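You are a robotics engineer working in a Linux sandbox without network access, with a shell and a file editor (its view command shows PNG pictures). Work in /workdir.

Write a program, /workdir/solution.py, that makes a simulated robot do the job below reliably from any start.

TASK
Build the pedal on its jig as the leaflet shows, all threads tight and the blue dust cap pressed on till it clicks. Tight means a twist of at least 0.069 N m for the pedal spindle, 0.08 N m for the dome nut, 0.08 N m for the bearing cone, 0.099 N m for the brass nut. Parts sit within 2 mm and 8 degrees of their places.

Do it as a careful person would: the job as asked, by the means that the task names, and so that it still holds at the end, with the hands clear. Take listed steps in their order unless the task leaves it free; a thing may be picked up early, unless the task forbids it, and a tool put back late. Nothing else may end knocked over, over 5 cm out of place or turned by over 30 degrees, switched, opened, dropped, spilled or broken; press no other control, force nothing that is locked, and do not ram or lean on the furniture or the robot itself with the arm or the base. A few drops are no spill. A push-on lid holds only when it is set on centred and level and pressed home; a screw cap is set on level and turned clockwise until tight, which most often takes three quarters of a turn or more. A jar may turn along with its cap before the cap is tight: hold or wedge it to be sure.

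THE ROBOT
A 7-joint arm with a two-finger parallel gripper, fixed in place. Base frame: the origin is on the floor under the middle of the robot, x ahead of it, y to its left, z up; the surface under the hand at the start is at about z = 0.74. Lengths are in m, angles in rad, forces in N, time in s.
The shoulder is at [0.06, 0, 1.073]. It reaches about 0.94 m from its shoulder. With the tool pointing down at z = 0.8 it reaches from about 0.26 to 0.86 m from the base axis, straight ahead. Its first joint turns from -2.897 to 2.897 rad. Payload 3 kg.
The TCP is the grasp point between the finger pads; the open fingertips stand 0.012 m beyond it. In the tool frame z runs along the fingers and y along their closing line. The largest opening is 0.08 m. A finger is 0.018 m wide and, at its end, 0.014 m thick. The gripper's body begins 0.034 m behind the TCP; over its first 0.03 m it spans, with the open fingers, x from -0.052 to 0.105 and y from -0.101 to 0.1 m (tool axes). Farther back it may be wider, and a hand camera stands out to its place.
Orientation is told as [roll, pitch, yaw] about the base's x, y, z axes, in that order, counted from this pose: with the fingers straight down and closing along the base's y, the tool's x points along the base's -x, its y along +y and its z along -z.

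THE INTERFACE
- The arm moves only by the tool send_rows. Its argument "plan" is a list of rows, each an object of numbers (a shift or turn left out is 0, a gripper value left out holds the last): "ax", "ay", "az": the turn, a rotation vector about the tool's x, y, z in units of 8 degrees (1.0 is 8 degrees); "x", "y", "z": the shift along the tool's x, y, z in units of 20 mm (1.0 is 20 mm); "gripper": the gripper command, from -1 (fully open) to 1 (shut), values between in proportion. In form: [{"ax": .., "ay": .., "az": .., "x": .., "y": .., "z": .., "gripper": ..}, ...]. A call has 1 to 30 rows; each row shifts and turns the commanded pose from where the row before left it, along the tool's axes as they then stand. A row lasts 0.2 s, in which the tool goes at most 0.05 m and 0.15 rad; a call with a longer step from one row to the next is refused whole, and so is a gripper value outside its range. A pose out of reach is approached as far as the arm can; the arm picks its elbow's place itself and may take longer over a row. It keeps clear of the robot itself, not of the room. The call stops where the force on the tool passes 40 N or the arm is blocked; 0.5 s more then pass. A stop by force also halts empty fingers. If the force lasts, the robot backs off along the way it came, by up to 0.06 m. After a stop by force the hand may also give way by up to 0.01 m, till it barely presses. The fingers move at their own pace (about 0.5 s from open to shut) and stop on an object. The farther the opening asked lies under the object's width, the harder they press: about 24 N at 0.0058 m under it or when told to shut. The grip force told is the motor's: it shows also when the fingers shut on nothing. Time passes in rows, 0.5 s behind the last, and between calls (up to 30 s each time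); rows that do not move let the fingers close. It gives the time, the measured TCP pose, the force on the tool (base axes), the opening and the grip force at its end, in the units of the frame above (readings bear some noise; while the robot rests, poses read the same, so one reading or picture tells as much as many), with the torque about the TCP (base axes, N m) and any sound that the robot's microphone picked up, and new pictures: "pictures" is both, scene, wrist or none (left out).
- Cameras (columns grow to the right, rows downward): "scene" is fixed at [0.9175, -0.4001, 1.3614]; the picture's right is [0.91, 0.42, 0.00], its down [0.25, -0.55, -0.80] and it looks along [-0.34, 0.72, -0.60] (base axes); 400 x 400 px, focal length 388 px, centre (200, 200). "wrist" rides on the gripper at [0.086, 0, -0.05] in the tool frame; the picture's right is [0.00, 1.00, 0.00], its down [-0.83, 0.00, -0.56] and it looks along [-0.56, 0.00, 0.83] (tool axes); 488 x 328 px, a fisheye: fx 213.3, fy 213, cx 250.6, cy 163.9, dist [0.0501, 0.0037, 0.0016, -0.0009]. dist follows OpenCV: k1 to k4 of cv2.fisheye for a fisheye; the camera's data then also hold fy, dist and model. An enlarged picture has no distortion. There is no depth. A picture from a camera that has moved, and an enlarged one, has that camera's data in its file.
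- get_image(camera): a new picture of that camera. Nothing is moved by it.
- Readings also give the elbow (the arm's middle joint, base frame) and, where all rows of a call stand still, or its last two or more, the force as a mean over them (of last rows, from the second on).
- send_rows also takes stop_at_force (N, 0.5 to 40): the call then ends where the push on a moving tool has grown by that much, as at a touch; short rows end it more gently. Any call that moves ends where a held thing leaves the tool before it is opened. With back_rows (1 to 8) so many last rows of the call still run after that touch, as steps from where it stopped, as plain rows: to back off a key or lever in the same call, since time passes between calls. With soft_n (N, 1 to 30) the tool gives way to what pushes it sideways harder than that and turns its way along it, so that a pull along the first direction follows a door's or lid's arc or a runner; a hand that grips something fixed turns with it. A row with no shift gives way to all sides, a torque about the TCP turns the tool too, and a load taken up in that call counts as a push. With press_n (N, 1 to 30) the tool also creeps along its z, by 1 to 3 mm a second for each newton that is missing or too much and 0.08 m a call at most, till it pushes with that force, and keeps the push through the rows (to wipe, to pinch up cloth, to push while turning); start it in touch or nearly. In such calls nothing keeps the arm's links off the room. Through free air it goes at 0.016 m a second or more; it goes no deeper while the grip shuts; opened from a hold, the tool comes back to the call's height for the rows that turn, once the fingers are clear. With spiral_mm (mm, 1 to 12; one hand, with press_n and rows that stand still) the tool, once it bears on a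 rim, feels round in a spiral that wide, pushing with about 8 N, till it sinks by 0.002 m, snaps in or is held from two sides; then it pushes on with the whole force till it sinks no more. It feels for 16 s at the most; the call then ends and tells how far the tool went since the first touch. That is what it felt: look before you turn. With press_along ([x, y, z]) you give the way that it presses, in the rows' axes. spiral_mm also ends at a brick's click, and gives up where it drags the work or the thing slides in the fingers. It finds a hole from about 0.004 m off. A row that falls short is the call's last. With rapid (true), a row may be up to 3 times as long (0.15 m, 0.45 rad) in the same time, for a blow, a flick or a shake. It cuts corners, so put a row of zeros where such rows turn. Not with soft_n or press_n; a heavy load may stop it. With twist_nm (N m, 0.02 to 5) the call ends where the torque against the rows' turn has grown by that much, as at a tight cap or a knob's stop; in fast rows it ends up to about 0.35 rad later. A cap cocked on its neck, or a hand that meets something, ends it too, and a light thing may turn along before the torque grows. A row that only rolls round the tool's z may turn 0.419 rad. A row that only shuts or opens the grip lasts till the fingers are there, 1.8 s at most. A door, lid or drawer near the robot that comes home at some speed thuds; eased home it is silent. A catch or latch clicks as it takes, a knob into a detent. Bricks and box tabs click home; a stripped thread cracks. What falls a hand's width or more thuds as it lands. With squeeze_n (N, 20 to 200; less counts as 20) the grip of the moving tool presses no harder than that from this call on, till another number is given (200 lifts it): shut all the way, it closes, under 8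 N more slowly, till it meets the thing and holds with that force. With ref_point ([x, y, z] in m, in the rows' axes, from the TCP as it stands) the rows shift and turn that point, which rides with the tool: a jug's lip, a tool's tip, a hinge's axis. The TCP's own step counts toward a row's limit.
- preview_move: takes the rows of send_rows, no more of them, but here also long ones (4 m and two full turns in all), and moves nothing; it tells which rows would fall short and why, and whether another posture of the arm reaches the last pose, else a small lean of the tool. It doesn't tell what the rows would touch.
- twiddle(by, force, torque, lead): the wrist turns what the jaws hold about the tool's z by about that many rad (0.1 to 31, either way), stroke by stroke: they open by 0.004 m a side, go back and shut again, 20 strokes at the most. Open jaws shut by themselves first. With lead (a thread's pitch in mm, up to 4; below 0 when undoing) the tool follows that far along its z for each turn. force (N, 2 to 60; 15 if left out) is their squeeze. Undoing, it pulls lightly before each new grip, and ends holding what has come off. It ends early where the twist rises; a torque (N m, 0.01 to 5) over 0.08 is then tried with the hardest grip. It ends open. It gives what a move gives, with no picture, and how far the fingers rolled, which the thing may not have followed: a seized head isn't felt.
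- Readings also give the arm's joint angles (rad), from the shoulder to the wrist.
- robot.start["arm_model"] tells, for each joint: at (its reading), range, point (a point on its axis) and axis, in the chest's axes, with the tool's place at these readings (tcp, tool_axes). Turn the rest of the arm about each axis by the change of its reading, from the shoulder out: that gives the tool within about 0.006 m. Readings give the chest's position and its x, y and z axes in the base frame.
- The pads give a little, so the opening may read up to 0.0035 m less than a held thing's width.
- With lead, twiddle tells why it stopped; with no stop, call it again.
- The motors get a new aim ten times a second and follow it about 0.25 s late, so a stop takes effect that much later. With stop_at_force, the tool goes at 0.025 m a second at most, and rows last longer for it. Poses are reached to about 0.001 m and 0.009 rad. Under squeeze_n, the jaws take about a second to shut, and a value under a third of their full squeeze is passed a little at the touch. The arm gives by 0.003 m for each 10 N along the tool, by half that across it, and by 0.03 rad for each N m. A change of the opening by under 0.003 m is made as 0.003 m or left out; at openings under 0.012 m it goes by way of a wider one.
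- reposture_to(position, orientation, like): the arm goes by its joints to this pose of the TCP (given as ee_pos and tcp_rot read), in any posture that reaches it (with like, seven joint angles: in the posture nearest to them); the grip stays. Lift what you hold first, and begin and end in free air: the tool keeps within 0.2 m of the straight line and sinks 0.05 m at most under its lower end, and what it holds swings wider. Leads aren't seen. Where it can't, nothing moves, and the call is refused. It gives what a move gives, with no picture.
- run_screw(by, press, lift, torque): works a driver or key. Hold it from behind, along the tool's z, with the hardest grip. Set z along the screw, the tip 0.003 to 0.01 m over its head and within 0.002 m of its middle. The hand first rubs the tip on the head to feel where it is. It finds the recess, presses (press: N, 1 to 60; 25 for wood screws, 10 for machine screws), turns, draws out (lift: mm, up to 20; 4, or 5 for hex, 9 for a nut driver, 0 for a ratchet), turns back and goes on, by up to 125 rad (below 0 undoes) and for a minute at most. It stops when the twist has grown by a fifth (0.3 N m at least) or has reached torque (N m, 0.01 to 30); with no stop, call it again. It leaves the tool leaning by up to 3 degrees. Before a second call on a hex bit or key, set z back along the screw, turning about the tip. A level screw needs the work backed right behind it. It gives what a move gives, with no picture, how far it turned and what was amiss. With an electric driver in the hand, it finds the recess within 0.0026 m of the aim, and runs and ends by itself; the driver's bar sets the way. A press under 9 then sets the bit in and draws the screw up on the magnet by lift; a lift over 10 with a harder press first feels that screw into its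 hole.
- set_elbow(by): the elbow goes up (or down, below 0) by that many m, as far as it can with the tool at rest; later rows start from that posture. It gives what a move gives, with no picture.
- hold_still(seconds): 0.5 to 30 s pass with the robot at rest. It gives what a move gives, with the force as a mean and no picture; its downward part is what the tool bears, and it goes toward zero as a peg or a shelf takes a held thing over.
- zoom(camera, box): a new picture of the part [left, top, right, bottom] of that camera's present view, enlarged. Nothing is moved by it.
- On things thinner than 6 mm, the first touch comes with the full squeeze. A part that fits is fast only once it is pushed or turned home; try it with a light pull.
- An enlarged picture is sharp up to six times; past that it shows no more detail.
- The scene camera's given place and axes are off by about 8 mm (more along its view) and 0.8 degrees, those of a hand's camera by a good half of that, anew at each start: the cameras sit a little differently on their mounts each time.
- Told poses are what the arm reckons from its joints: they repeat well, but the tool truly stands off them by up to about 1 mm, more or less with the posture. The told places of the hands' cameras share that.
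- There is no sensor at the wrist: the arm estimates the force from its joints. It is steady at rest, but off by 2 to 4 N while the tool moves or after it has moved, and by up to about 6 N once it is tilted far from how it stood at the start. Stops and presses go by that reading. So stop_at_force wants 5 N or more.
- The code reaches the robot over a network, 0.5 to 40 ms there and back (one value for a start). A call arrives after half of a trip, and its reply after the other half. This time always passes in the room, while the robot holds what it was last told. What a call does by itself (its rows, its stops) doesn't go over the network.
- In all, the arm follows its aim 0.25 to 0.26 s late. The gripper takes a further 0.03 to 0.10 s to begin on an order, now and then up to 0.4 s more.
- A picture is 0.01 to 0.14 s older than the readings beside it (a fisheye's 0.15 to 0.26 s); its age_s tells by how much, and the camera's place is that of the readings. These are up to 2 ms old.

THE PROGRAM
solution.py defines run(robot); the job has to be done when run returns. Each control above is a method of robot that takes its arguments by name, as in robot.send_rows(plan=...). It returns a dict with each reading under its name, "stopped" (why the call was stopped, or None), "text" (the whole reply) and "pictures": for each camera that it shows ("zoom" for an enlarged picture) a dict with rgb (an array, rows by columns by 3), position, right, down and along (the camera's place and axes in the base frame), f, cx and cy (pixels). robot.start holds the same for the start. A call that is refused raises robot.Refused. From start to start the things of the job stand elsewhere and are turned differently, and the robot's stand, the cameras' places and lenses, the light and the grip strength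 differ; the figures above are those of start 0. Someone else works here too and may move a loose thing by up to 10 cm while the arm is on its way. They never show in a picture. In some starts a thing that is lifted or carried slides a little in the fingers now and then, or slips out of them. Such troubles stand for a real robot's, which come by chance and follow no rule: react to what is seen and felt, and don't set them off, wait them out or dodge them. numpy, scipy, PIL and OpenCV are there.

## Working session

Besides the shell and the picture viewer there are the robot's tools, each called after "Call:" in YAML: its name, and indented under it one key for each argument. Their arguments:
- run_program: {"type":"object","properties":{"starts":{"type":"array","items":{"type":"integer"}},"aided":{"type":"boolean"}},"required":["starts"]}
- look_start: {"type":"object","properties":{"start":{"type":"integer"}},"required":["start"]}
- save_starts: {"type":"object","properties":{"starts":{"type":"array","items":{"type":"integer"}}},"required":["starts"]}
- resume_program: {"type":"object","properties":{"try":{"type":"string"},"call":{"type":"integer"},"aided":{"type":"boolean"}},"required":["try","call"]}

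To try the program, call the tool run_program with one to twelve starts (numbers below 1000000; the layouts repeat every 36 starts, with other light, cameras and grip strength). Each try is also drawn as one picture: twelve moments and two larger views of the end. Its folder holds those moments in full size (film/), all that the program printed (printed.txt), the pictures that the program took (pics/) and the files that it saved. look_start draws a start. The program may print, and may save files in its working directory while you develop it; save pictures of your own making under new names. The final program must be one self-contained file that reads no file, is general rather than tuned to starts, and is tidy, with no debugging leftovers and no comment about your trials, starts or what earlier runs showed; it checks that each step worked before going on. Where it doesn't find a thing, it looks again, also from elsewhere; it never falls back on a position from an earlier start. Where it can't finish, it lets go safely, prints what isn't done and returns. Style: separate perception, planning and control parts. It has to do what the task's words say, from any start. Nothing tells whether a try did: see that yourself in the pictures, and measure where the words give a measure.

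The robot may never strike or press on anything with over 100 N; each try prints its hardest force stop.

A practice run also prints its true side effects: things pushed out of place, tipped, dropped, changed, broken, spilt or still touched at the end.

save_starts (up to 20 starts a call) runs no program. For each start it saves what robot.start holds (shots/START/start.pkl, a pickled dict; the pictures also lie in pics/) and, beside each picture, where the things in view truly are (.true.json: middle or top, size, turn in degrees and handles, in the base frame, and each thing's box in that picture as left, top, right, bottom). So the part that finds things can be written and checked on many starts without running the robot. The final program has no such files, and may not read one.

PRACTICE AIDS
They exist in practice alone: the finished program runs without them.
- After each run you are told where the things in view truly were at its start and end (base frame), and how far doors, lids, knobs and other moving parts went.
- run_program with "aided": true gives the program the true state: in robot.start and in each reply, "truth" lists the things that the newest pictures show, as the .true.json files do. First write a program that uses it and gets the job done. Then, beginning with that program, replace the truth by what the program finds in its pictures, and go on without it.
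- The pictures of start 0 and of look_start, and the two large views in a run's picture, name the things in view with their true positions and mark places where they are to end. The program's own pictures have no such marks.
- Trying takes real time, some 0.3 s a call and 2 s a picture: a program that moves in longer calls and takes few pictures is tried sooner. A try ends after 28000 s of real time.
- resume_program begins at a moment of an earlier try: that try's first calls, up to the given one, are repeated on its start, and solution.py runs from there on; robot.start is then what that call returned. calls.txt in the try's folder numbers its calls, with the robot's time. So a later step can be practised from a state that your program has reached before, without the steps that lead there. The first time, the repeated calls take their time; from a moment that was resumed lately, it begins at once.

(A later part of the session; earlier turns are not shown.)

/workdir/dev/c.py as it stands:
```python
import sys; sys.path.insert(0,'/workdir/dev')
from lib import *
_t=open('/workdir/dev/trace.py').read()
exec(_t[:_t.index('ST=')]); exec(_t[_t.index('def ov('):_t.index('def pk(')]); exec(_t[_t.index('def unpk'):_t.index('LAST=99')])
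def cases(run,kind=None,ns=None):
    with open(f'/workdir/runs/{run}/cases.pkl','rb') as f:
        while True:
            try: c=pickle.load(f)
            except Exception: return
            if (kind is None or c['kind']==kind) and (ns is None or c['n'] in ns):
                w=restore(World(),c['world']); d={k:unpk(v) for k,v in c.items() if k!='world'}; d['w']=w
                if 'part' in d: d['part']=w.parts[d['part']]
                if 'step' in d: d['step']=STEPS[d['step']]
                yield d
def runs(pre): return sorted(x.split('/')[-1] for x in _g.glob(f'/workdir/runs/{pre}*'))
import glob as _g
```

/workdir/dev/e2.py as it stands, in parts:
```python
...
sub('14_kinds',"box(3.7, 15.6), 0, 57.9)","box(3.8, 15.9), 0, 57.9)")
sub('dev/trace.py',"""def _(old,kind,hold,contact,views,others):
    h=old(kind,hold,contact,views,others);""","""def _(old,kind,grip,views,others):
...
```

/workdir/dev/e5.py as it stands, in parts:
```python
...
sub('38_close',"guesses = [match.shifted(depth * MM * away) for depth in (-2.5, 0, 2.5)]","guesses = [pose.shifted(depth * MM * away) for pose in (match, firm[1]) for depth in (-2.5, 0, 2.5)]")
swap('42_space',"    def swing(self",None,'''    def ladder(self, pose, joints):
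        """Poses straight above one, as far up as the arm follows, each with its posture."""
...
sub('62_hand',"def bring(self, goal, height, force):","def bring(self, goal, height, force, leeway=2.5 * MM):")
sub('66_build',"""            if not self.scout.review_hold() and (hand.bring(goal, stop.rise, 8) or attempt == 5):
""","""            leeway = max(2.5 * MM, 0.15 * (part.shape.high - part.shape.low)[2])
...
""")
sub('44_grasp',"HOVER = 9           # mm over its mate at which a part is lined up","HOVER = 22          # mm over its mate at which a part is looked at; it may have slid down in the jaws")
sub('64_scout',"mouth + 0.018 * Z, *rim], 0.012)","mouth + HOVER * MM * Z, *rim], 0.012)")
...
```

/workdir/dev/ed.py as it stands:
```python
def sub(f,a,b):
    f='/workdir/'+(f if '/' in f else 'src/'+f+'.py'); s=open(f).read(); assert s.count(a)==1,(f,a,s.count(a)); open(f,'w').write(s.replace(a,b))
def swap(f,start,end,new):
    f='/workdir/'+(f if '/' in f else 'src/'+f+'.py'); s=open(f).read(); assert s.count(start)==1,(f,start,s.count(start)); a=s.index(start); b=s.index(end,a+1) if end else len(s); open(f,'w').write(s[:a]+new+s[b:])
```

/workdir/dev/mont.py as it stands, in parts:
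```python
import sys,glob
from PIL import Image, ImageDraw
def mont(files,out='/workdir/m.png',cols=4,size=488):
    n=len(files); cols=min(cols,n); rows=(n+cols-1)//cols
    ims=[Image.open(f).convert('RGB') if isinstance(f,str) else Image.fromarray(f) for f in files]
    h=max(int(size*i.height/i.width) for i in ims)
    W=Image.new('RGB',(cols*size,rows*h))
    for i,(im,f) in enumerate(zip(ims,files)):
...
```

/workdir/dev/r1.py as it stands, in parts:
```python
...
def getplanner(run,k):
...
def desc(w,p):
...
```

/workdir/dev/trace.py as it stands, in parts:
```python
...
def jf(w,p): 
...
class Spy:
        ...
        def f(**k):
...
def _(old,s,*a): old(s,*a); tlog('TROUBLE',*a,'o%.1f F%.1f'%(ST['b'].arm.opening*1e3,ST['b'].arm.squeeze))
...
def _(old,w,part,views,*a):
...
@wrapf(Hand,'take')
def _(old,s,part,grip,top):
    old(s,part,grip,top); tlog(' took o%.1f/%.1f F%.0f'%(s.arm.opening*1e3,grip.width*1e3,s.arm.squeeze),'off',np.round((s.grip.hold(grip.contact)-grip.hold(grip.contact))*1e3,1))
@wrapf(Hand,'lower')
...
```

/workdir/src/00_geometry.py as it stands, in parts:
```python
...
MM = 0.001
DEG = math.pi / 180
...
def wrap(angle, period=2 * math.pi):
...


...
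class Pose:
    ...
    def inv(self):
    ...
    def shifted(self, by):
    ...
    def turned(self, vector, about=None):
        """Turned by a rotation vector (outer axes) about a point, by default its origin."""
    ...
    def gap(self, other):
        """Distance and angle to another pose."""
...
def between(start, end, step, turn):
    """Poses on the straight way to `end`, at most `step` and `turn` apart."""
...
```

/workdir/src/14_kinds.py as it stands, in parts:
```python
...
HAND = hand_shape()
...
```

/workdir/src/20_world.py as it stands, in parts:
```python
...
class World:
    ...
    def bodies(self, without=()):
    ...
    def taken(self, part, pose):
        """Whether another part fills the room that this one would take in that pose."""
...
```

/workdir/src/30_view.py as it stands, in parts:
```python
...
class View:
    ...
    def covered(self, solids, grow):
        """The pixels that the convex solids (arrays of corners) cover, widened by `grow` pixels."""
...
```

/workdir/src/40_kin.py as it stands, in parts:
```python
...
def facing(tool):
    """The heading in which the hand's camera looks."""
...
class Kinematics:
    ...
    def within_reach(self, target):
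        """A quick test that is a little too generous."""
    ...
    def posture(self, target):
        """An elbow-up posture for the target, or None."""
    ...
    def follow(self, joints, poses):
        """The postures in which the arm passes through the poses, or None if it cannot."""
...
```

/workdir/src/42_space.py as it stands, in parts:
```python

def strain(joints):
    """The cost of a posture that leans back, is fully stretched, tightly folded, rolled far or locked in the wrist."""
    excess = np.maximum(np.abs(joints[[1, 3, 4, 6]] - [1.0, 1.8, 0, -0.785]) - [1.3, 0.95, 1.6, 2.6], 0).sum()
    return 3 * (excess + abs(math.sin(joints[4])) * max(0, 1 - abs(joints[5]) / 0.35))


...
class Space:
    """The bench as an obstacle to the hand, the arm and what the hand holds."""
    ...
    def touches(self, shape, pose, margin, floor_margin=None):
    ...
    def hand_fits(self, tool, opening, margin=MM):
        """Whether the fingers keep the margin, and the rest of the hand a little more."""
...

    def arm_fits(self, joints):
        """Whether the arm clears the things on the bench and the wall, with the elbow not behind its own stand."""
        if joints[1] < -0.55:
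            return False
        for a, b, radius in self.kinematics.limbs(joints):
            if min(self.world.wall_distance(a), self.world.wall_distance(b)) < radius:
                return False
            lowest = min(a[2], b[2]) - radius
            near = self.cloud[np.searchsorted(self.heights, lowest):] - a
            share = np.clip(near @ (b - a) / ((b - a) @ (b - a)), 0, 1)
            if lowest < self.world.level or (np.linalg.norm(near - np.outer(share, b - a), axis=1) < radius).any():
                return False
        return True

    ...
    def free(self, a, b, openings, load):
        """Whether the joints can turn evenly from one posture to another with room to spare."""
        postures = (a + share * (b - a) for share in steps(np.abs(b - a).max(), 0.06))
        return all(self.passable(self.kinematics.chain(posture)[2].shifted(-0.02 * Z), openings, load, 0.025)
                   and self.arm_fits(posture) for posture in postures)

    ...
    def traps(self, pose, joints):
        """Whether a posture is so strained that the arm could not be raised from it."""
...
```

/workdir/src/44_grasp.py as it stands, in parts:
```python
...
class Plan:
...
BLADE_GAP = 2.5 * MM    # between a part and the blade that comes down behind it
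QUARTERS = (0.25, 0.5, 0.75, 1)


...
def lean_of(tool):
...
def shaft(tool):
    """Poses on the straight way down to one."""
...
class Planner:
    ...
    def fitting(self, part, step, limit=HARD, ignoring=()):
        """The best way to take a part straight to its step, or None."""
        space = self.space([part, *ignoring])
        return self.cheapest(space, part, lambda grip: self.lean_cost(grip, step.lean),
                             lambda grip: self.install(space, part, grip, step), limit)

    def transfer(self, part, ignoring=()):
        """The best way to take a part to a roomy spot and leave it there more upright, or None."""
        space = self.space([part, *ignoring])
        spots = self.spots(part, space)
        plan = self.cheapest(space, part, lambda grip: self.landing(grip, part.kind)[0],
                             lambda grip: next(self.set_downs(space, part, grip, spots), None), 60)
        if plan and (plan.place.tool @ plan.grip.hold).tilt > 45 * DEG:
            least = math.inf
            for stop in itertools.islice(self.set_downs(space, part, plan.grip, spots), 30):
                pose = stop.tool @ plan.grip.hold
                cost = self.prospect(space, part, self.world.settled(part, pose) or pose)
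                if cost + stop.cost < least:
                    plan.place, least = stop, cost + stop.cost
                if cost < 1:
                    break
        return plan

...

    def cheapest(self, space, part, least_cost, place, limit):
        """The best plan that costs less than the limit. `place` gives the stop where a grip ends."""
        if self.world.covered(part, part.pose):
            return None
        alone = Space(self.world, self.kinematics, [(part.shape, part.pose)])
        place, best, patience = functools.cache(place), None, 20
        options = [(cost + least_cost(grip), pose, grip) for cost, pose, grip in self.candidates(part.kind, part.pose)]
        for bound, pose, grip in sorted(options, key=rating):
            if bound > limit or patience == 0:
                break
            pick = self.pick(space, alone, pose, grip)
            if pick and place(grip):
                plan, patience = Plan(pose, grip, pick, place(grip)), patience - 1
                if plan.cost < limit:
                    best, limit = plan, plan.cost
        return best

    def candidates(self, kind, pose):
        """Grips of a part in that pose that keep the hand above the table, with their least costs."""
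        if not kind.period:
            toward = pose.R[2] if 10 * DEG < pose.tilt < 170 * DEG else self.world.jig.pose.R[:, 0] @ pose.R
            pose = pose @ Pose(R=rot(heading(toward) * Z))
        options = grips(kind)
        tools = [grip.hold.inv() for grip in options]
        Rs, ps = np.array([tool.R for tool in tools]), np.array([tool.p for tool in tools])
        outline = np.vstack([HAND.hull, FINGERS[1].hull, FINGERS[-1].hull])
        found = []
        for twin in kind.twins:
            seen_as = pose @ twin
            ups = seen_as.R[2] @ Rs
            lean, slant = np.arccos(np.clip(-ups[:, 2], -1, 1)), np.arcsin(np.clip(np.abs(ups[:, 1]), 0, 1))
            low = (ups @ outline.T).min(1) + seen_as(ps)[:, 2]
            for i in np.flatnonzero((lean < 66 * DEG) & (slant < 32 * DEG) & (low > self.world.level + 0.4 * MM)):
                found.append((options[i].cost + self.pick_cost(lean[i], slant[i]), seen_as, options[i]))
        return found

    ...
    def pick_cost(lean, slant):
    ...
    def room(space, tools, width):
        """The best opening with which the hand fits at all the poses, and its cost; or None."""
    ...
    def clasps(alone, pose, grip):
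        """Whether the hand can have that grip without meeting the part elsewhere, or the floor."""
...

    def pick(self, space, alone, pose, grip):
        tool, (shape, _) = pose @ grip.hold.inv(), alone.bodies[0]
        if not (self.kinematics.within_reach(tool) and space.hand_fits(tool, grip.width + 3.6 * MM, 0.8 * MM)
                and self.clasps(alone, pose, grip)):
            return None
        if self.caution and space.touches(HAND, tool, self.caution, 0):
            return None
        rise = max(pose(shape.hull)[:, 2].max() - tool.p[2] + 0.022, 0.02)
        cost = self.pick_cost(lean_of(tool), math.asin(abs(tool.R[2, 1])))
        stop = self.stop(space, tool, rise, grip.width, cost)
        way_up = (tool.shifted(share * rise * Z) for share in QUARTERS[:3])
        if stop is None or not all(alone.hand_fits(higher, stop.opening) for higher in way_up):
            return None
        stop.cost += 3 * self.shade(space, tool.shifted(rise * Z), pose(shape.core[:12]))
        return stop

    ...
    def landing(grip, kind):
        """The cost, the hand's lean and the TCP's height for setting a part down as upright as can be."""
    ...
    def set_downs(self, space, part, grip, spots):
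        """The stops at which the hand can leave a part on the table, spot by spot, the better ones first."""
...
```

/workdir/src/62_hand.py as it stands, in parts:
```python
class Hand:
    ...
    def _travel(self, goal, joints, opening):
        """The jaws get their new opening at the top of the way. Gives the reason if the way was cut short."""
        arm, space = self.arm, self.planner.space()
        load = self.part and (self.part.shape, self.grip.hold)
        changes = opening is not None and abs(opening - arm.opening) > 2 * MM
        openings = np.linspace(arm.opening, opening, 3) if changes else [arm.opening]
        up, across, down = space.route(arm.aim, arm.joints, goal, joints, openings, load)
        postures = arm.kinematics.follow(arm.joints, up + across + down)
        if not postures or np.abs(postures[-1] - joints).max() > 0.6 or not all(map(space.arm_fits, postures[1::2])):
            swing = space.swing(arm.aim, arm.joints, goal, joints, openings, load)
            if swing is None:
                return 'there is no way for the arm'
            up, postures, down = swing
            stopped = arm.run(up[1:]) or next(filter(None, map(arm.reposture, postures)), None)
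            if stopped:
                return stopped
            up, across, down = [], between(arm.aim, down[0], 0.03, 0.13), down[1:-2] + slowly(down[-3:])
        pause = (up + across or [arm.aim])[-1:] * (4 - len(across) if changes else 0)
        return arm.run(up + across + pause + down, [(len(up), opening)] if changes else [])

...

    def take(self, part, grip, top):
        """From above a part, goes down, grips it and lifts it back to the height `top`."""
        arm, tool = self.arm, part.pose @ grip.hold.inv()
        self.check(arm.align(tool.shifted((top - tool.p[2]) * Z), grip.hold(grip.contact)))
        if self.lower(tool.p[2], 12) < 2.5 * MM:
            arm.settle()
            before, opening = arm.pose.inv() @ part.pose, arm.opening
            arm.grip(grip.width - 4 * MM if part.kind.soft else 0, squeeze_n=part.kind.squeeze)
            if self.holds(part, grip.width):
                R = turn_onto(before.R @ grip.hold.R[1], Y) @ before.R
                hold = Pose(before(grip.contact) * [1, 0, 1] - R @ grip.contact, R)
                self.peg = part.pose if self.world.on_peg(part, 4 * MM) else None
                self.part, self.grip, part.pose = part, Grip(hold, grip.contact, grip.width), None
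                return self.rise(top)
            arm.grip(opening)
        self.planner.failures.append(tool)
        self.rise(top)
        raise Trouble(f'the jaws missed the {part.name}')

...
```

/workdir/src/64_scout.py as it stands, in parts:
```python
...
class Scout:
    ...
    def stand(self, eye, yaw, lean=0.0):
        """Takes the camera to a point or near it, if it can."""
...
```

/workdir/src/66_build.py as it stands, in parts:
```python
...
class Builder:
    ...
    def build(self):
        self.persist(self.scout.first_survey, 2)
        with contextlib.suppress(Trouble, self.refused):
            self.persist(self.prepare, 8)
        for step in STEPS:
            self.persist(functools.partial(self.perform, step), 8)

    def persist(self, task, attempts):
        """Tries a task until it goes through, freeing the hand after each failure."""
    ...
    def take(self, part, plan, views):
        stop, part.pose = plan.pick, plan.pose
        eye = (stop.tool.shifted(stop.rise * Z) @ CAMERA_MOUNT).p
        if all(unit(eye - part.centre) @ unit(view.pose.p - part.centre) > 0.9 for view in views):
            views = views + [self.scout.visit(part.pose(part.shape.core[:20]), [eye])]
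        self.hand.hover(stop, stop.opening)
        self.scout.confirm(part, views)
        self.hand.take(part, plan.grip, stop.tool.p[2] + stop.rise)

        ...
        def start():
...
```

```bash
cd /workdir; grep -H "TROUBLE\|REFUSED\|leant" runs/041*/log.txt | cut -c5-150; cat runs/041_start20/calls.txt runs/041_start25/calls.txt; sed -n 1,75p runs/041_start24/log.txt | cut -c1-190
```

```text
/041_start20/log.txt:   1   2 TROUBLE there is no way for the arm o80.0 F0.1
/041_start20/log.txt:   2   5 TROUBLE there is no way for the arm o80.0 F0.1
/041_start22/log.txt: 396 213 TROUBLE the rod plate slipped out of the jaws o0.0 F20.3
/041_start24/log.txt: 240 120 TROUBLE the block was not found o80.0 F0.0
/041_start24/log.txt: 338 166 TROUBLE the block was not found o80.0 F0.3
/041_start24/log.txt:1025 591 TROUBLE the block was not found o80.0 F0.0
/041_start24/log.txt:1092 656 TROUBLE the block was not found o80.0 F0.1
/041_start24/log.txt:1162 721 TROUBLE the block was not found o80.0 F0.1
/041_start24/log.txt:1233 786 TROUBLE the block was not found o80.0 F0.0
/041_start24/log.txt:1302 851 TROUBLE the block was not found o80.0 F0.1
/041_start24/log.txt:1369 916 TROUBLE the block was not found o80.0 F0.1
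/041_start24/log.txt:1439 981 TROUBLE the block was not found o80.0 F0.0
/041_start24/log.txt:1510 1046 TROUBLE the block was not found o80.0 F0.1
/041_start25/log.txt:   1   2 TROUBLE there is no way for the arm o80.0 F0.0
/041_start25/log.txt:   3   5 TROUBLE there is no way for the arm o80.0 F0.0
/041_start26/log.txt:1004 557 TROUBLE the dome nut was not found o79.8 F0.2
/041_start27/log.txt:  94  64 TROUBLE the dome nut was not found o80.0 F0.0
/041_start27/log.txt: 142 102 TROUBLE the spindle slipped out of the jaws o11.2 F0.1
/041_start27/log.txt: 504 295 TROUBLE the rod plate slipped out of the jaws o4.4 F0.0
/041_start27/log.txt: 677 408 REFUSED reposture_to it found no way there; nothing moved
/041_start29/log.txt:1420 730 TROUBLE the brass nut slipped out of the jaws o0.0 F22.3
/041_start31/log.txt: 151 103 TROUBLE the dome nut slipped out of the jaws o0.0 F26.8
/041_start31/log.txt: 528 296 REFUSED reposture_to it found no way there; nothing moved
1 0.0 s get_image
2 1.1 s send_rows
3 1.9 s send_rows
4 1.9 s get_image
5 2.9 s send_rows
6 3.6 s send_rows
7 4.4 s send_rows
1 0.0 s get_image
2 1.2 s send_rows
3 1.9 s send_rows
4 1.9 s get_image
5 3.0 s send_rows
6 3.8 s send_rows
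7 4.5 s send_rows
  43  55 cal 6 s0.83 [646.83 350.51 739.43] yaw -45.0 tilt 0.0 [ 5.2 -1.2 10.2  1.4  2.   2.5  0.6  0.   0.5 -0.1  0.5]
  43  55 survey #1 22.0s rod plate (-364.5 -63.7 2.5 y168.9 t0.5); cap (84.0 -186.3 -0.0 y45.0 t1.0); block (267.5 86.6 10.7 y-142.9 t89.2); block None; dome nut (141.4 -109.7 10.2 y84.5 t17
  82  78 survey #2 10.3s block (28.4 -63.8 12.5 y16.0 t90.3)
  82  78 awkward ['block', 'block', 'dome nut', 'dome nut']
 100  81  look #3 block s0.80 flat (267.3 85.6 11.0 y-137.0 t89.9) moved 0.8 1.6s
 100  81  plan transfer block NONE 3.4s
 100  81  plan transfer block NONE 0.1s
 100  81  plan transfer block NONE 0.1s
 100  81  plan drag block ('c17.8', '(271.9 87.4 43.4 y-120.0 t150.0)', '(260.2 43.9 43.4 y-120.0 t150.0)') 109.6s
 136  86  align 4 [-0.2 -0.6 -0.4] 0.2deg
 139  87   * send_rows z43.7 F [-1.0, -1.4, 1.5] o0.0 stopped in row 14: the force on the tool changed by as much as was asked; the commanded pose now lies on the r
 139  87  lower short 5.1 [-1.0, -1.4, 1.5] [ 0.32  1.34 -0.12  0.84  0.19  0.44 -0.09]
 153  94  look #4 block s0.15 FREE (287.7 14.8 17.8 y89.8 t90.0) moved 7.9 1.5s
 162  98  look #5 block s0.31 FREE (279.5 39.4 33.9 y95.7 t111.8) moved 29.6 3.3s
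 169 101  look #6 block s0.64 flat (265.8 88.5 10.8 y-81.0 t90.0) moved 45.2 4.9s
 169 101  plan transfer block NONE 0.1s
 169 101  plan transfer block NONE 0.1s
 169 101  plan transfer block NONE 0.1s
 169 101  plan drag block ('c17.9', '(270.4 90.0 43.2 y60.0 t150.0)', '(264.3 20.3 43.2 y60.0 t150.0)') 102.0s
 210 106  align 2 [ 0.2 -0.  -0.1] 0.3deg
 213 107   * send_rows z43.7 F [0.1, -0.1, 0.6] o0.0 stopped in row 14: the force on the tool changed by as much as was asked; the commanded pose now lies on the r
 213 107  lower short 5.3 [0.1, -0.1, 0.6] [ 0.23  1.35  0.05  0.81 -0.07  0.47 -3.12]
 222 112  look #7 block s0.03 FREE (285.3 53.0 12.7 y-176.5 t90.0) moved 10.5 1.2s
 234 117  look #8 block s0.12 FREE (338.3 39.4 69.8 y-168.0 t179.9) moved 49.1 3.0s
 240 120  look #9 block s0.10 FREE (300.3 53.5 69.3 y36.7 t180.0) moved 39.5 5.5s
 240 120 TROUBLE the block was not found o80.0 F0.0
 256 144 survey #10 4.4s rod plate (-364.2 -63.7 2.3 y168.9 t0.5); cap (84.0 -186.2 -0.2 y45.0 t1.0); block (265.1 89.1 11.3 y146.7 t89.5); block (28.7 -63.8 12.2 y15.7 t90.0); dome nut (142
 256 144 awkward ['block', 'block', 'dome nut']
 271 147  look #11 block s0.82 flat (265.0 88.7 11.1 y-23.9 t90.0) moved 0.6 1.4s
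 271 147  plan transfer block NONE 0.2s
 271 147  plan transfer block NONE 0.2s
 271 147  plan transfer block NONE 0.3s
 271 147  plan drag block ('c18.1', '(270.1 89.7 43.5 y30.0 t150.0)', '(264.4 24.9 43.5 y30.0 t150.0)') 108.9s
 311 152  align 2 [-0.4 -0.2 -0.1] 0.2deg
 315 153   * send_rows z43.7 F [0.2, 0.0, 0.2] o0.0 stopped in row 14: the force on the tool changed by as much as was asked; the commanded pose now lies on the r
 315 153  lower short 5.0 [0.2, 0.0, 0.2] [ 0.29  1.44  0.01  0.6  -0.44  0.7  -2.31]
 319 154   * send_rows z42.4 F [-1.6, -0.4, -1.4] o0.0 heard: thud, thud
 323 158  look #12 block s0.06 FREE (282.4 69.4 12.7 y-170.9 t90.0) moved 11.9 1.2s
 331 163  look #13 block s0.03 FREE (293.4 1.0 12.7 y-170.9 t90.0) moved 12.1 2.7s
 338 166  look #14 block s0.06 flat (324.3 27.1 69.4 y91.3 t179.9) moved 36.5 5.2s
 338 166 TROUBLE the block was not found o80.0 F0.3
 354 190 survey #15 8.1s rod plate (-364.0 -63.5 2.3 y168.9 t0.1); cap (83.8 -185.8 -0.8 y45.0 t1.4); block (50.3 -130.1 16.3 y14.7 t90.2); block None; dome nut (142.2 -111.5 10.4 y74.4 t7.9
 381 213 survey #16 2.0s block None
 381 213 awkward ['block', 'dome nut']
 391 216  look #17 block s0.67 flat (28.2 -64.2 12.7 y15.8 t89.9) moved 0.3 1.4s
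 391 216  plan transfer block c9.6 w29 pad[5 8] pick f105 l30 o39 > f164 l-55 z1 o39 4.4s
 400 219  conf #18 s0.63 alone 0.74/312 flat (28.0 -64.3 13.8 y15.9 t90.1) d [-0.2  0.1  0.9]
 405 224  align 5 [-0.6  0.4  0.2] 0.5deg
 410 228  took o27.6/28.7 F36 off [-0.4  0.  -0.1]
 417 231  hold #19 s0.56 d [0.44 0.05 0.69] [-1.3  0.9  0.2] o27.6
 421 235  align 4 [-0.   0.2 -0.4] 0.3deg
 423 236  release (-24.8 -121.6 1.7 y74.6 t5.1)
 432 241  look #20 block s0.77 flat (-25.3 -121.3 0.1 y75.8 t0.1) moved 0.6 1.1s
 438 244  look #21 dome nut s0.83 flat (264.2 -30.1 10.1 y94.4 t0.1) moved 2.0 0.6s
 438 244  plan transfer dome nut c1.3 w11 pad[0 8] pick f124 l0 o17 > f112 l0 z0 o21 1.8s
 448 250  conf #22 s0.80 alone 0.74/191 flat (264.4 -30.3 10.2 y-145.6 t0.2) d [-0.  -0.2  0.1]
 451 254  align 4 [0.2 0.1 0.6] 0.3deg
 456 258  took o10.4/11.0 F36 off [-0.1  0.  -0.4]
 464 261  hold #23 s0.75 d [ 0.14 -0.    0.17] [ 0.  -0.1  0. ] o10.4
 469 266  align 5 [ 0.6 -0.  -1.4] 0.3deg
 471 267  release (-379.8 -159.3 0.3 y-156.8 t0.3)
 475 272  look #24 dome nut s0.76 flat (-379.9 -158.8 0.1 y83.5 t0.1) moved 0.5 0.4s
 475 272 awkward []
 475 272 == STEP 0 spindle real 1134 cpu 459
 484 275  look #25 spindle s0.82 flat (-223.3 46.6 12.1 y-8.9 t0.1) moved 0.7 0.7s
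 484 275  plan fitting spindle c1.1 w11 pad[0 4] pick f134 l0 o21 > f-125 l0 z41 o21 0.7s
 490 278  conf #26 s0.80 alone 0.63/314 flat (-223.2 46.9 11.7 y-135.0 t0.1) d [ 0.3  0.1 -0.3]
 492 280  align 2 [-0.4 -0.3 -1.2] 0.4deg
 499 284  took o10.6/10.8 F36 off [0.2 0.  0.2]
 508 290  hold #27 s0.72 d [0.1  0.06 0.13] [-0.1 -0.  -0. ] o10.4
 508 290  seat #28 s0.81 (-0.1 -0.1 46.3 y-0.1 t0.0) was (-0.0 0.0 46.3 y0.0 t0.0)
 513 294  align 4 [-0.3  0.5 -0.5] 0.3deg
 515 295   * send_rows z142.1 F [-1.8, -1.0, 0.9] o10.4 stopped in row 7: TOUCH
 515 295  lower short 3.0 [-1.8, -1.0, 0.9] [ 0.49  0.62  0.06  1.67 -0.04  0.84 -2.75]
 518 296  release (0.1 -0.5 41.3 y-145.2 t0.2)
```

View /workdir/runs/041_start20/film.png

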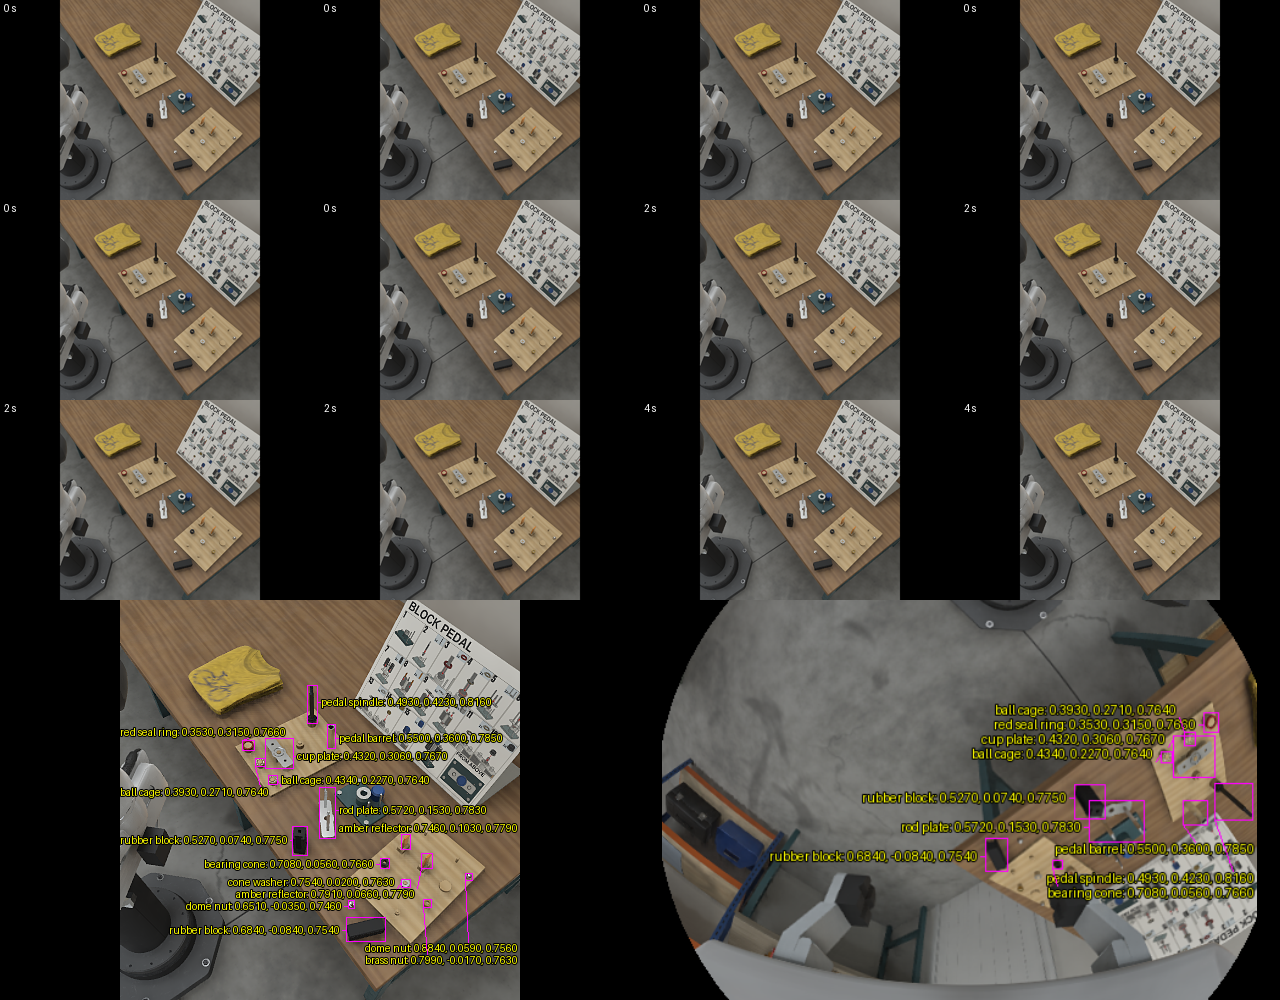

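Call:
save_starts:
  starts: [20,25,56,61,24]

```text
shots/20: start.pkl, pics/000_scene.true.json, pics/000_wrist.true.json
shots/25: start.pkl, pics/000_scene.true.json, pics/000_wrist.true.json
shots/56: start.pkl, pics/000_scene.true.json, pics/000_wrist.true.json
shots/61: start.pkl, pics/000_scene.true.json, pics/000_wrist.true.json
shots/24: start.pkl, pics/000_scene.true.json, pics/000_wrist.true.json
```

```bash
cd /workdir && python3 - <<'E'
import pickle,glob,numpy as np
for i in sorted(int(f.split('/')[1]) for f in glob.glob('shots/*/start.pkl')):
    s=pickle.load(open(f'shots/{i}/start.pkl','rb')); print(i,s['ee_pos'],s['tcp_rot'],s['joint angles'],s['chest position'][2])
E
cd dev; python3 mont.py 1 1500 ../runs/041_start24/o001_survey.jpg; cp ../m.png ../m2.png;  python3 mont.py 3 500 ../runs/041_start24/o003* ../runs/041_start24/o011* ../runs/041_start24/o006*
```

```text
0 [0.3146, 0.437, 1.0301] [0.0, 0.0, 0.0] [1.016, -0.077, 0.028, 2.272, 0.002, 0.948, 1.042] 1.0727
1 [0.5337, 0.0649, 1.0319] [0.0, 0.0, 0.0] [0.122, -0.159, 0.014, 2.36, 0.003, 0.942, 0.134] 1.0731
2 [0.1052, 0.3869, 1.0485] [0.002, 0.0, 0.0] [1.328, -0.464, 0.122, 2.601, 0.065, 1.004, 1.401] 1.073
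3 [0.1059, 0.4439, 1.1077] [0.0, 0.0, 0.0] [1.283, -0.337, 0.168, 2.33, 0.061, 1.147, 1.417] 1.0731
4 [0.0987, 0.4751, 1.0713] [0.0, 0.0, 0.0] [1.237, -0.215, 0.241, 2.304, 0.059, 1.049, 1.443] 1.073
5 [0.392, 0.1242, 1.0939] [-0.002, 0.002, 0.003] [0.358, -0.627, 0.002, 2.604, 0.0, 1.166, 0.356] 1.0729
6 [0.3857, -0.0094, 1.052] [0.0, 0.0, 0.0] [0.157, -0.707, -0.178, 2.759, -0.129, 1.086, 0.082] 1.0729
7 [0.4843, -0.0287, 1.0211] [0.0, 0.0, 0.0] [-0.045, -0.305, -0.023, 2.539, -0.009, 0.909, -0.061] 1.0727
8 [0.3591, 0.3264, 1.0566] [0.0, 0.0, 0.0] [0.826, -0.298, 0.003, 2.433, 0.002, 1.005, 0.827] 1.0729
9 [0.387, 0.1362, 1.0585] [0.0, 0.002, 0.0] [0.483, -0.597, -0.084, 2.676, -0.054, 1.065, 0.44] 1.0731
10 [0.4713, 0.1151, 1.0214] [0.0, 0.0, 0.0] [0.262, -0.3, 0.01, 2.532, 0.003, 0.908, 0.269] 1.073
11 [0.3653, 0.3196, 1.1142] [0.0, 0.0, 0.0] [0.806, -0.351, 0.002, 2.332, 0.0, 1.162, 0.808] 1.0728
12 [0.3769, 0.1666, 1.089] [0.0, 0.0, 0.0] [0.445, -0.611, 0.035, 2.608, 0.021, 1.145, 0.464] 1.073
13 [0.2243, 0.4659, 1.0402] [0.0, 0.0, 0.0] [1.208, -0.124, 0.024, 2.297, 0.003, 0.969, 1.229] 1.073
14 [0.2528, 0.4788, 1.0568] [0.0, -0.003, 0.003] [1.157, -0.079, 0.031, 2.201, -0.002, 1.019, 1.185] 1.0728
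15 [0.3838, 0.2967, 1.0491] [0.0, -0.002, -0.002] [0.738, -0.3, 0.003, 2.456, 0.0, 0.984, 0.742] 1.073
16 [0.4205, 0.0273, 1.0278] [0.0, 0.0, 0.0] [0.075, -0.529, 0.002, 2.71, 0.0, 0.96, 0.075] 1.0731
17 [0.2065, 0.3795, 1.0135] [0.0, 0.0, 0.0] [1.182, -0.351, 0.021, 2.602, 0.01, 0.89, 1.196] 1.073
18 [0.3378, -0.2331, 1.1069] [0.0, 0.0, 0.002] [-0.539, -0.613, -0.14, 2.557, -0.086, 1.194, -0.623] 1.0731
19 [0.1765, 0.4953, 1.0569] [0.0, 0.0, 0.0] [1.325, -0.099, 0.016, 2.224, 0.002, 1.018, 1.339] 1.0731
20 [0.3669, -0.1505, 1.0455] [0.0, 0.0, 0.0] [-0.438, -0.627, -0.017, 2.731, -0.012, 1.037, -0.447] 1.0729
24 [0.4136, -0.1106, 1.0494] [0.0, 0.0, 0.0] [-0.284, -0.529, -0.017, 2.651, -0.01, 1.019, -0.295] 1.073
25 [0.3993, 0.0563, 1.074] [0.0, 0.0, 0.0] [0.18, -0.649, -0.014, 2.672, -0.01, 1.119, 0.171] 1.073
53 [0.4009, 0.2656, 1.0254] [0.0, 0.0, 0.0] [0.661, -0.29, 0.002, 2.512, 0.0, 0.92, 0.661] 1.0732
56 [0.3514, 0.3345, 1.0502] [0.0, 0.0, -0.002] [0.927, -0.288, -0.07, 2.44, -0.023, 0.99, 0.873] 1.073
61 [0.3667, 0.1147, 1.0669] [-0.002, 0.0, 0.002] [0.972, -0.826, -0.553, 2.707, -0.428, 1.211, 0.731] 1.073
```

View /workdir/runs/041_start24/o001_survey.jpg

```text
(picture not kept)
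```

View /workdir/m.png

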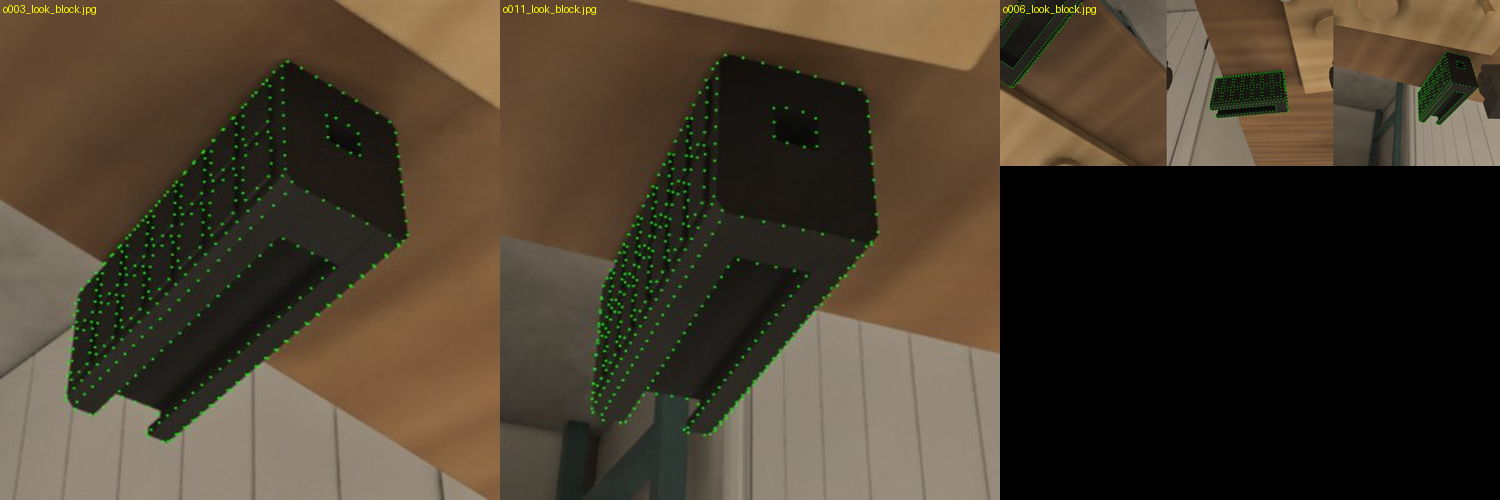

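```bash
cd /workdir/dev; cat > q20.py <<'E'
from r1 import *
import collections
run='041_start24'; w,pl=getplanner(run,0); c=next(cases(run,ns=[3])); w=c['w']; pl.world=w; part=c['part']; part.pose=c['out']
print(w.covered(part,part.pose), np.round(w.jig.pose.inv()(w.table)*1e3), np.round(w.jig.pose.inv()(pl.kinematics.shoulder)*1e3), np.round((w.jig.pose.inv()@part.pose).R,2))
space=pl.space([part]); alone=Space(w,pl.kinematics,[(part.shape,part.pose)]); C=collections.Counter(); K=pl.kinematics
for cost,pose,g in pl.candidates(part.kind,part.pose):
    tool=pose@g.hold.inv(); rise=max(pose(part.shape.hull)[:,2].max()-tool.p[2]+0.022,0.02); top=tool.shifted(rise*Z)
    if not K.within_reach(tool): why='reach'
    elif not space.hand_fits(tool,g.width+3.6*MM,.8*MM): why='hand'
    elif not pl.clasps(alone,pose,g): why='clasp'
    elif not pl.room(space,shaft(tool),g.width): why='room'
    elif K.posture(top) is None: why='ik'
    elif space.posture(top) is None: why='arm'
    elif not K.follow(K.posture(top),between(top,tool,.05,1)): why='follow'
    elif space.traps(top,K.posture(top)): why='trap'
    elif not pl.pick(space,alone,pose,g): why='pick'
    else: why='OK %.0f'%pl.landing(g,part.kind)[0]
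    C[(round(g.width*1e3),round(wrap(facing(tool)-w.jig.pose.yaw)/DEG),int(np.sign(-tool.R[2,0])*round(lean_of(tool)/DEG/5)*5),why)]+=1
D=collections.defaultdict(list)
for k in sorted(C): D[k[:3]].append('%s:%d'%(k[3],C[k]))
for k,v in D.items():
    if len(v)>1 or not v[0].startswith('reach'): print(k,*v)
E
OMP_NUM_THREADS=1 python3 q20.py
```

```text
False [[-489. -229.    0.]
 [ 116. -229.    0.]
 [ 317. -226.    0.]
 [ 328. -215.    0.]
 [ 328.  345.   -0.]
 [ 314.  359.   -0.]
 [ 218.  359.   -0.]
 [-433.  354.   -0.]
 [-503.  283.   -0.]
 [-503.  187.   -0.]
 [-501. -218.    0.]] [-167. -663.  333.] [[-0.    0.17  0.99]
 [-0.   -0.99  0.17]
 [ 1.   -0.    0.  ]]
```

```bash
cd /workdir/dev && python3 - <<'E'
from ed import *
# start posture
sub('42_space','''    def arm_fits(self, joints):
        """Whether the arm clears the things on the bench and the wall, with the elbow not behind its own stand."""
        if joints[1] < -0.55:
''','''    def arm_fits(self, joints, rearmost=REARMOST):
        """Whether the arm clears the things on the bench and the wall, and does not lean back too far."""
        if joints[1] < rearmost:
''')
sub('42_space','''def strain(joints):''','''REARMOST = -0.55    # the second joint's angle beyond which the elbow is behind the robot's stand


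def strain(joints):''')
sub('42_space',"and self.arm_fits(posture) for posture in postures)","and self.arm_fits(posture, -math.inf) for posture in postures)")
sub('62_hand',"""        if not postures or np.abs(postures[-1] - joints).max() > 0.6 or not all(map(space.arm_fits, postures[1::2])):
""","""        fits = functools.partial(space.arm_fits, rearmost=min(REARMOST, arm.joints[1] - 0.1))
        if not postures or np.abs(postures[-1] - joints).max() > 0.6 or not all(map(fits, postures[1::2])):
""")
sub('66_build',"self.persist(self.scout.first_survey, 2)","self.persist(self.scout.first_survey, 4)")
# skewed picks
sub('44_grasp',"""QUARTERS = (0.25, 0.5, 0.75, 1)
""","""SKEWS = (12, -12, 24, -24, 36, -36)     # degrees by which jaws that cannot come square to a part may turn it
QUARTERS = (0.25, 0.5, 0.75, 1)
""")
swap('44_grasp',"""        space = self.space([part, *ignoring])
        spots = self.spots(part, space)
""","""        if plan and (plan.place.tool""","""        space = self.space([part, *ignoring])
        spots = self.spots(part, space)
        best = functools.partial(self.cheapest, space, part, lambda grip: self.landing(grip, part.kind)[0],
                                 lambda grip: next(self.set_downs(space, part, grip, spots), None), 60)
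        plan = best() or best(SKEWS)
""")
swap('44_grasp',"    def cheapest(self","    def candidates",'''    def cheapest(self, space, part, least_cost, place, limit, skews=(0,)):
        """The best plan that costs less than the limit. `place` gives the stop where a grip ends."""
        if self.world.covered(part, part.pose):
            return None
        alone = Space(self.world, self.kinematics, [(part.shape, part.pose)])
        place, best, patience = functools.cache(place), None, 20
        options = [(cost + least_cost(grip) + abs(skew) / 4, pose, grip, skew)
                   for cost, pose, grip in self.candidates(part.kind, part.pose) for skew in skews]
        for bound, pose, grip, skew in sorted(options, key=rating):
            if bound > limit or patience == 0:
                break
            pick = self.pick(space, alone, pose, grip, skew)
            if pick and place(grip):
                plan, patience = Plan(pose, grip, pick, place(grip)), patience - 1
                if plan.cost < limit:
                    best, limit = plan, plan.cost
        return best

''')
swap('44_grasp',"    def pick(self","        way_up = (",'''    def pick(self, space, alone, pose, grip, skew=0):
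        """The stop for taking a part. With a skew, the jaws turn the part by so many degrees as they shut."""
        taken, (shape, _) = pose.turned(skew * DEG * Z, pose(grip.contact)), alone.bodies[0]
        tool, width = taken @ grip.hold.inv(), grip.width + 0.8 * MM * abs(skew)
        if not (self.kinematics.within_reach(tool) and space.hand_fits(tool, width + 3.6 * MM, 0.8 * MM)
                and self.clasps(alone, pose, grip)):
            return None
        if skew and (space.touches(shape, taken.shifted(2 * MM * Z), 0) or not alone.hand_fits(tool, min(width, 0.076))):
            return None
        if self.caution and space.touches(HAND, tool, self.caution, 0):
            return None
        rise = max(pose(shape.hull)[:, 2].max() - tool.p[2] + 0.022, 0.02)
        cost = self.pick_cost(lean_of(tool), math.asin(abs(tool.R[2, 1]))) + abs(skew) / 4
        stop = self.stop(space, tool, rise, width, cost)
''')
sub('62_hand','''    def take(self, part, grip, top):
        """From above a part, goes down, grips it and lifts it back to the height `top`."""
        arm, tool = self.arm, part.pose @ grip.hold.inv()
''','''    def take(self, part, grip, tool, top):
        """From above a part, goes down to a tool pose, grips the part and lifts it back to the height `top`."""
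        arm = self.arm
''')
sub('66_build',"self.hand.take(part, plan.grip, stop.tool.p[2] + stop.rise)","self.hand.take(part, plan.grip, part.pose @ plan.pose.inv() @ stop.tool, stop.tool.p[2] + stop.rise)")
sub('dev/trace.py',"""def _(old,s,part,grip,top):
    old(s,part,grip,top);""","""def _(old,s,part,grip,*a):
    old(s,part,grip,*a);""")
E
cat > q20.py <<'E'
from r1 import *
run='041_start24'; w,pl=getplanner(run,0)
for n in (3,6,11):
    c=next(cases(run,ns=[n])); w=c['w']; pl.world=w; part=c['part']; part.pose=c['out']
    t=time.time(); p=pl.transfer(part); print(desc(w,p),'%.0fs'%(time.time()-t))
    if p: print(np.round(p.pick.joints,2),p.grip.contact,(p.pick.tool@p.grip.hold).gap(p.pose)[1]/DEG,jf(w,p.pick.tool),jf(w,p.place.tool))
E
OMP_NUM_THREADS=1 python3 q20.py; cat v1.py | head -40
```

```text
c28.7 (g2.4 p8.3 s18.0) w25 pad[4.5 8.5] pick f-146 l-30 o55 > f166 l-30 z11.3 t90 o35 3s
[ 0.3   1.32 -0.06  0.81 -0.35  0.57 -2.4 ] [0.003 0.    0.012] 23.999999999999996 (272.4 83.1 19.1 y33.7 t149.9) (-70.1 -132.7 19.4 y-13.7 t150.0)
c29.6 (g2.4 p8.9 s18.4) w25 pad[-4.5  8.5] pick f-150 l-35 o55 > f166 l-35 z11.3 t90 o35 1s
[ 0.31  1.37 -0.08  0.75 -0.47  0.55 -2.22] [0.003 0.    0.012] 24.0 (276.7 89.1 23.3 y29.8 t145.0) (-63.3 -134.3 23.8 y-13.7 t145.0)
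c29.7 (g2.4 p9.0 s18.4) w25 pad[-4.5  8.5] pick f-151 l-35 o55 > f166 l-35 z11.3 t90 o35 1s
[ 0.31  1.37 -0.07  0.74 -0.49  0.57 -2.19] [0.003 0.    0.012] 24.0 (275.9 89.1 23.6 y28.5 t145.0) (-63.3 -134.3 23.8 y-13.7 t145.0)
# travel planner test: random pairs of stops
from r1 import *
np.set_printoptions(precision=2,suppress=True,linewidth=200)
rng=np.random.default_rng(0)
for run in sys.argv[1:]:
    w,pl=getplanner(run,0); K=pl.kinematics; goals=[]
    for c in cases(run):
        for v in c['views']:
            if c['kind']!='survey' and rng.random()<.25: goals.append((v.tool,K.posture(v.tool)))
    sp=pl.space(); part=w.part_for(STEPS[5])
    for s in pl.spots(part,sp)[:3]:
        for yaw in range(0,360,60):
            for lean in (-55,45):
                t=Pose(s+0.09*Z,tool_axes(yaw*DEG,lean*DEG)); goals.append((t,K.posture(t)))
    for sts in OVERVIEWS:
        for place,_,_ in sts:
            s=pl.station(sp,w.jig.pose([*place,.39]),w.jig.pose.yaw+math.pi/2)
            if s: goals.append(s)
            else: print('no station',place)
    goals=[(t,q) for t,q in goals if q is not None and sp.arm_fits(q) and sp.hand_fits(t,.04)]
    n=[0]*4; t0=time.time()
    for _ in range(70):
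        (a,qa),(b,qb)=(goals[i] for i in rng.choice(len(goals),2,replace=False))
        up,ac,dn=sp.route(a,qa,b,qb,[.04],None); ps=K.follow(qa,up+ac+dn)
        if ps and np.abs(ps[-1]-qb).max()<=.6 and all(map(sp.arm_fits,ps[1::2])): n[0]+=1; continue
        s=sp.swing(a,qa,b,qb,[.04],None); n[3 if s is None else 1 if len(s[1])==1 else 2]+=1
        if s is None: print('  none',jf(w,a),qa,sp.traps(a,qa),jf(w,b),qb,sp.traps(b,qb))
    print(run,len(goals),'rows/direct/via/none',n,'%.0fs'%(time.time()-t0))
```

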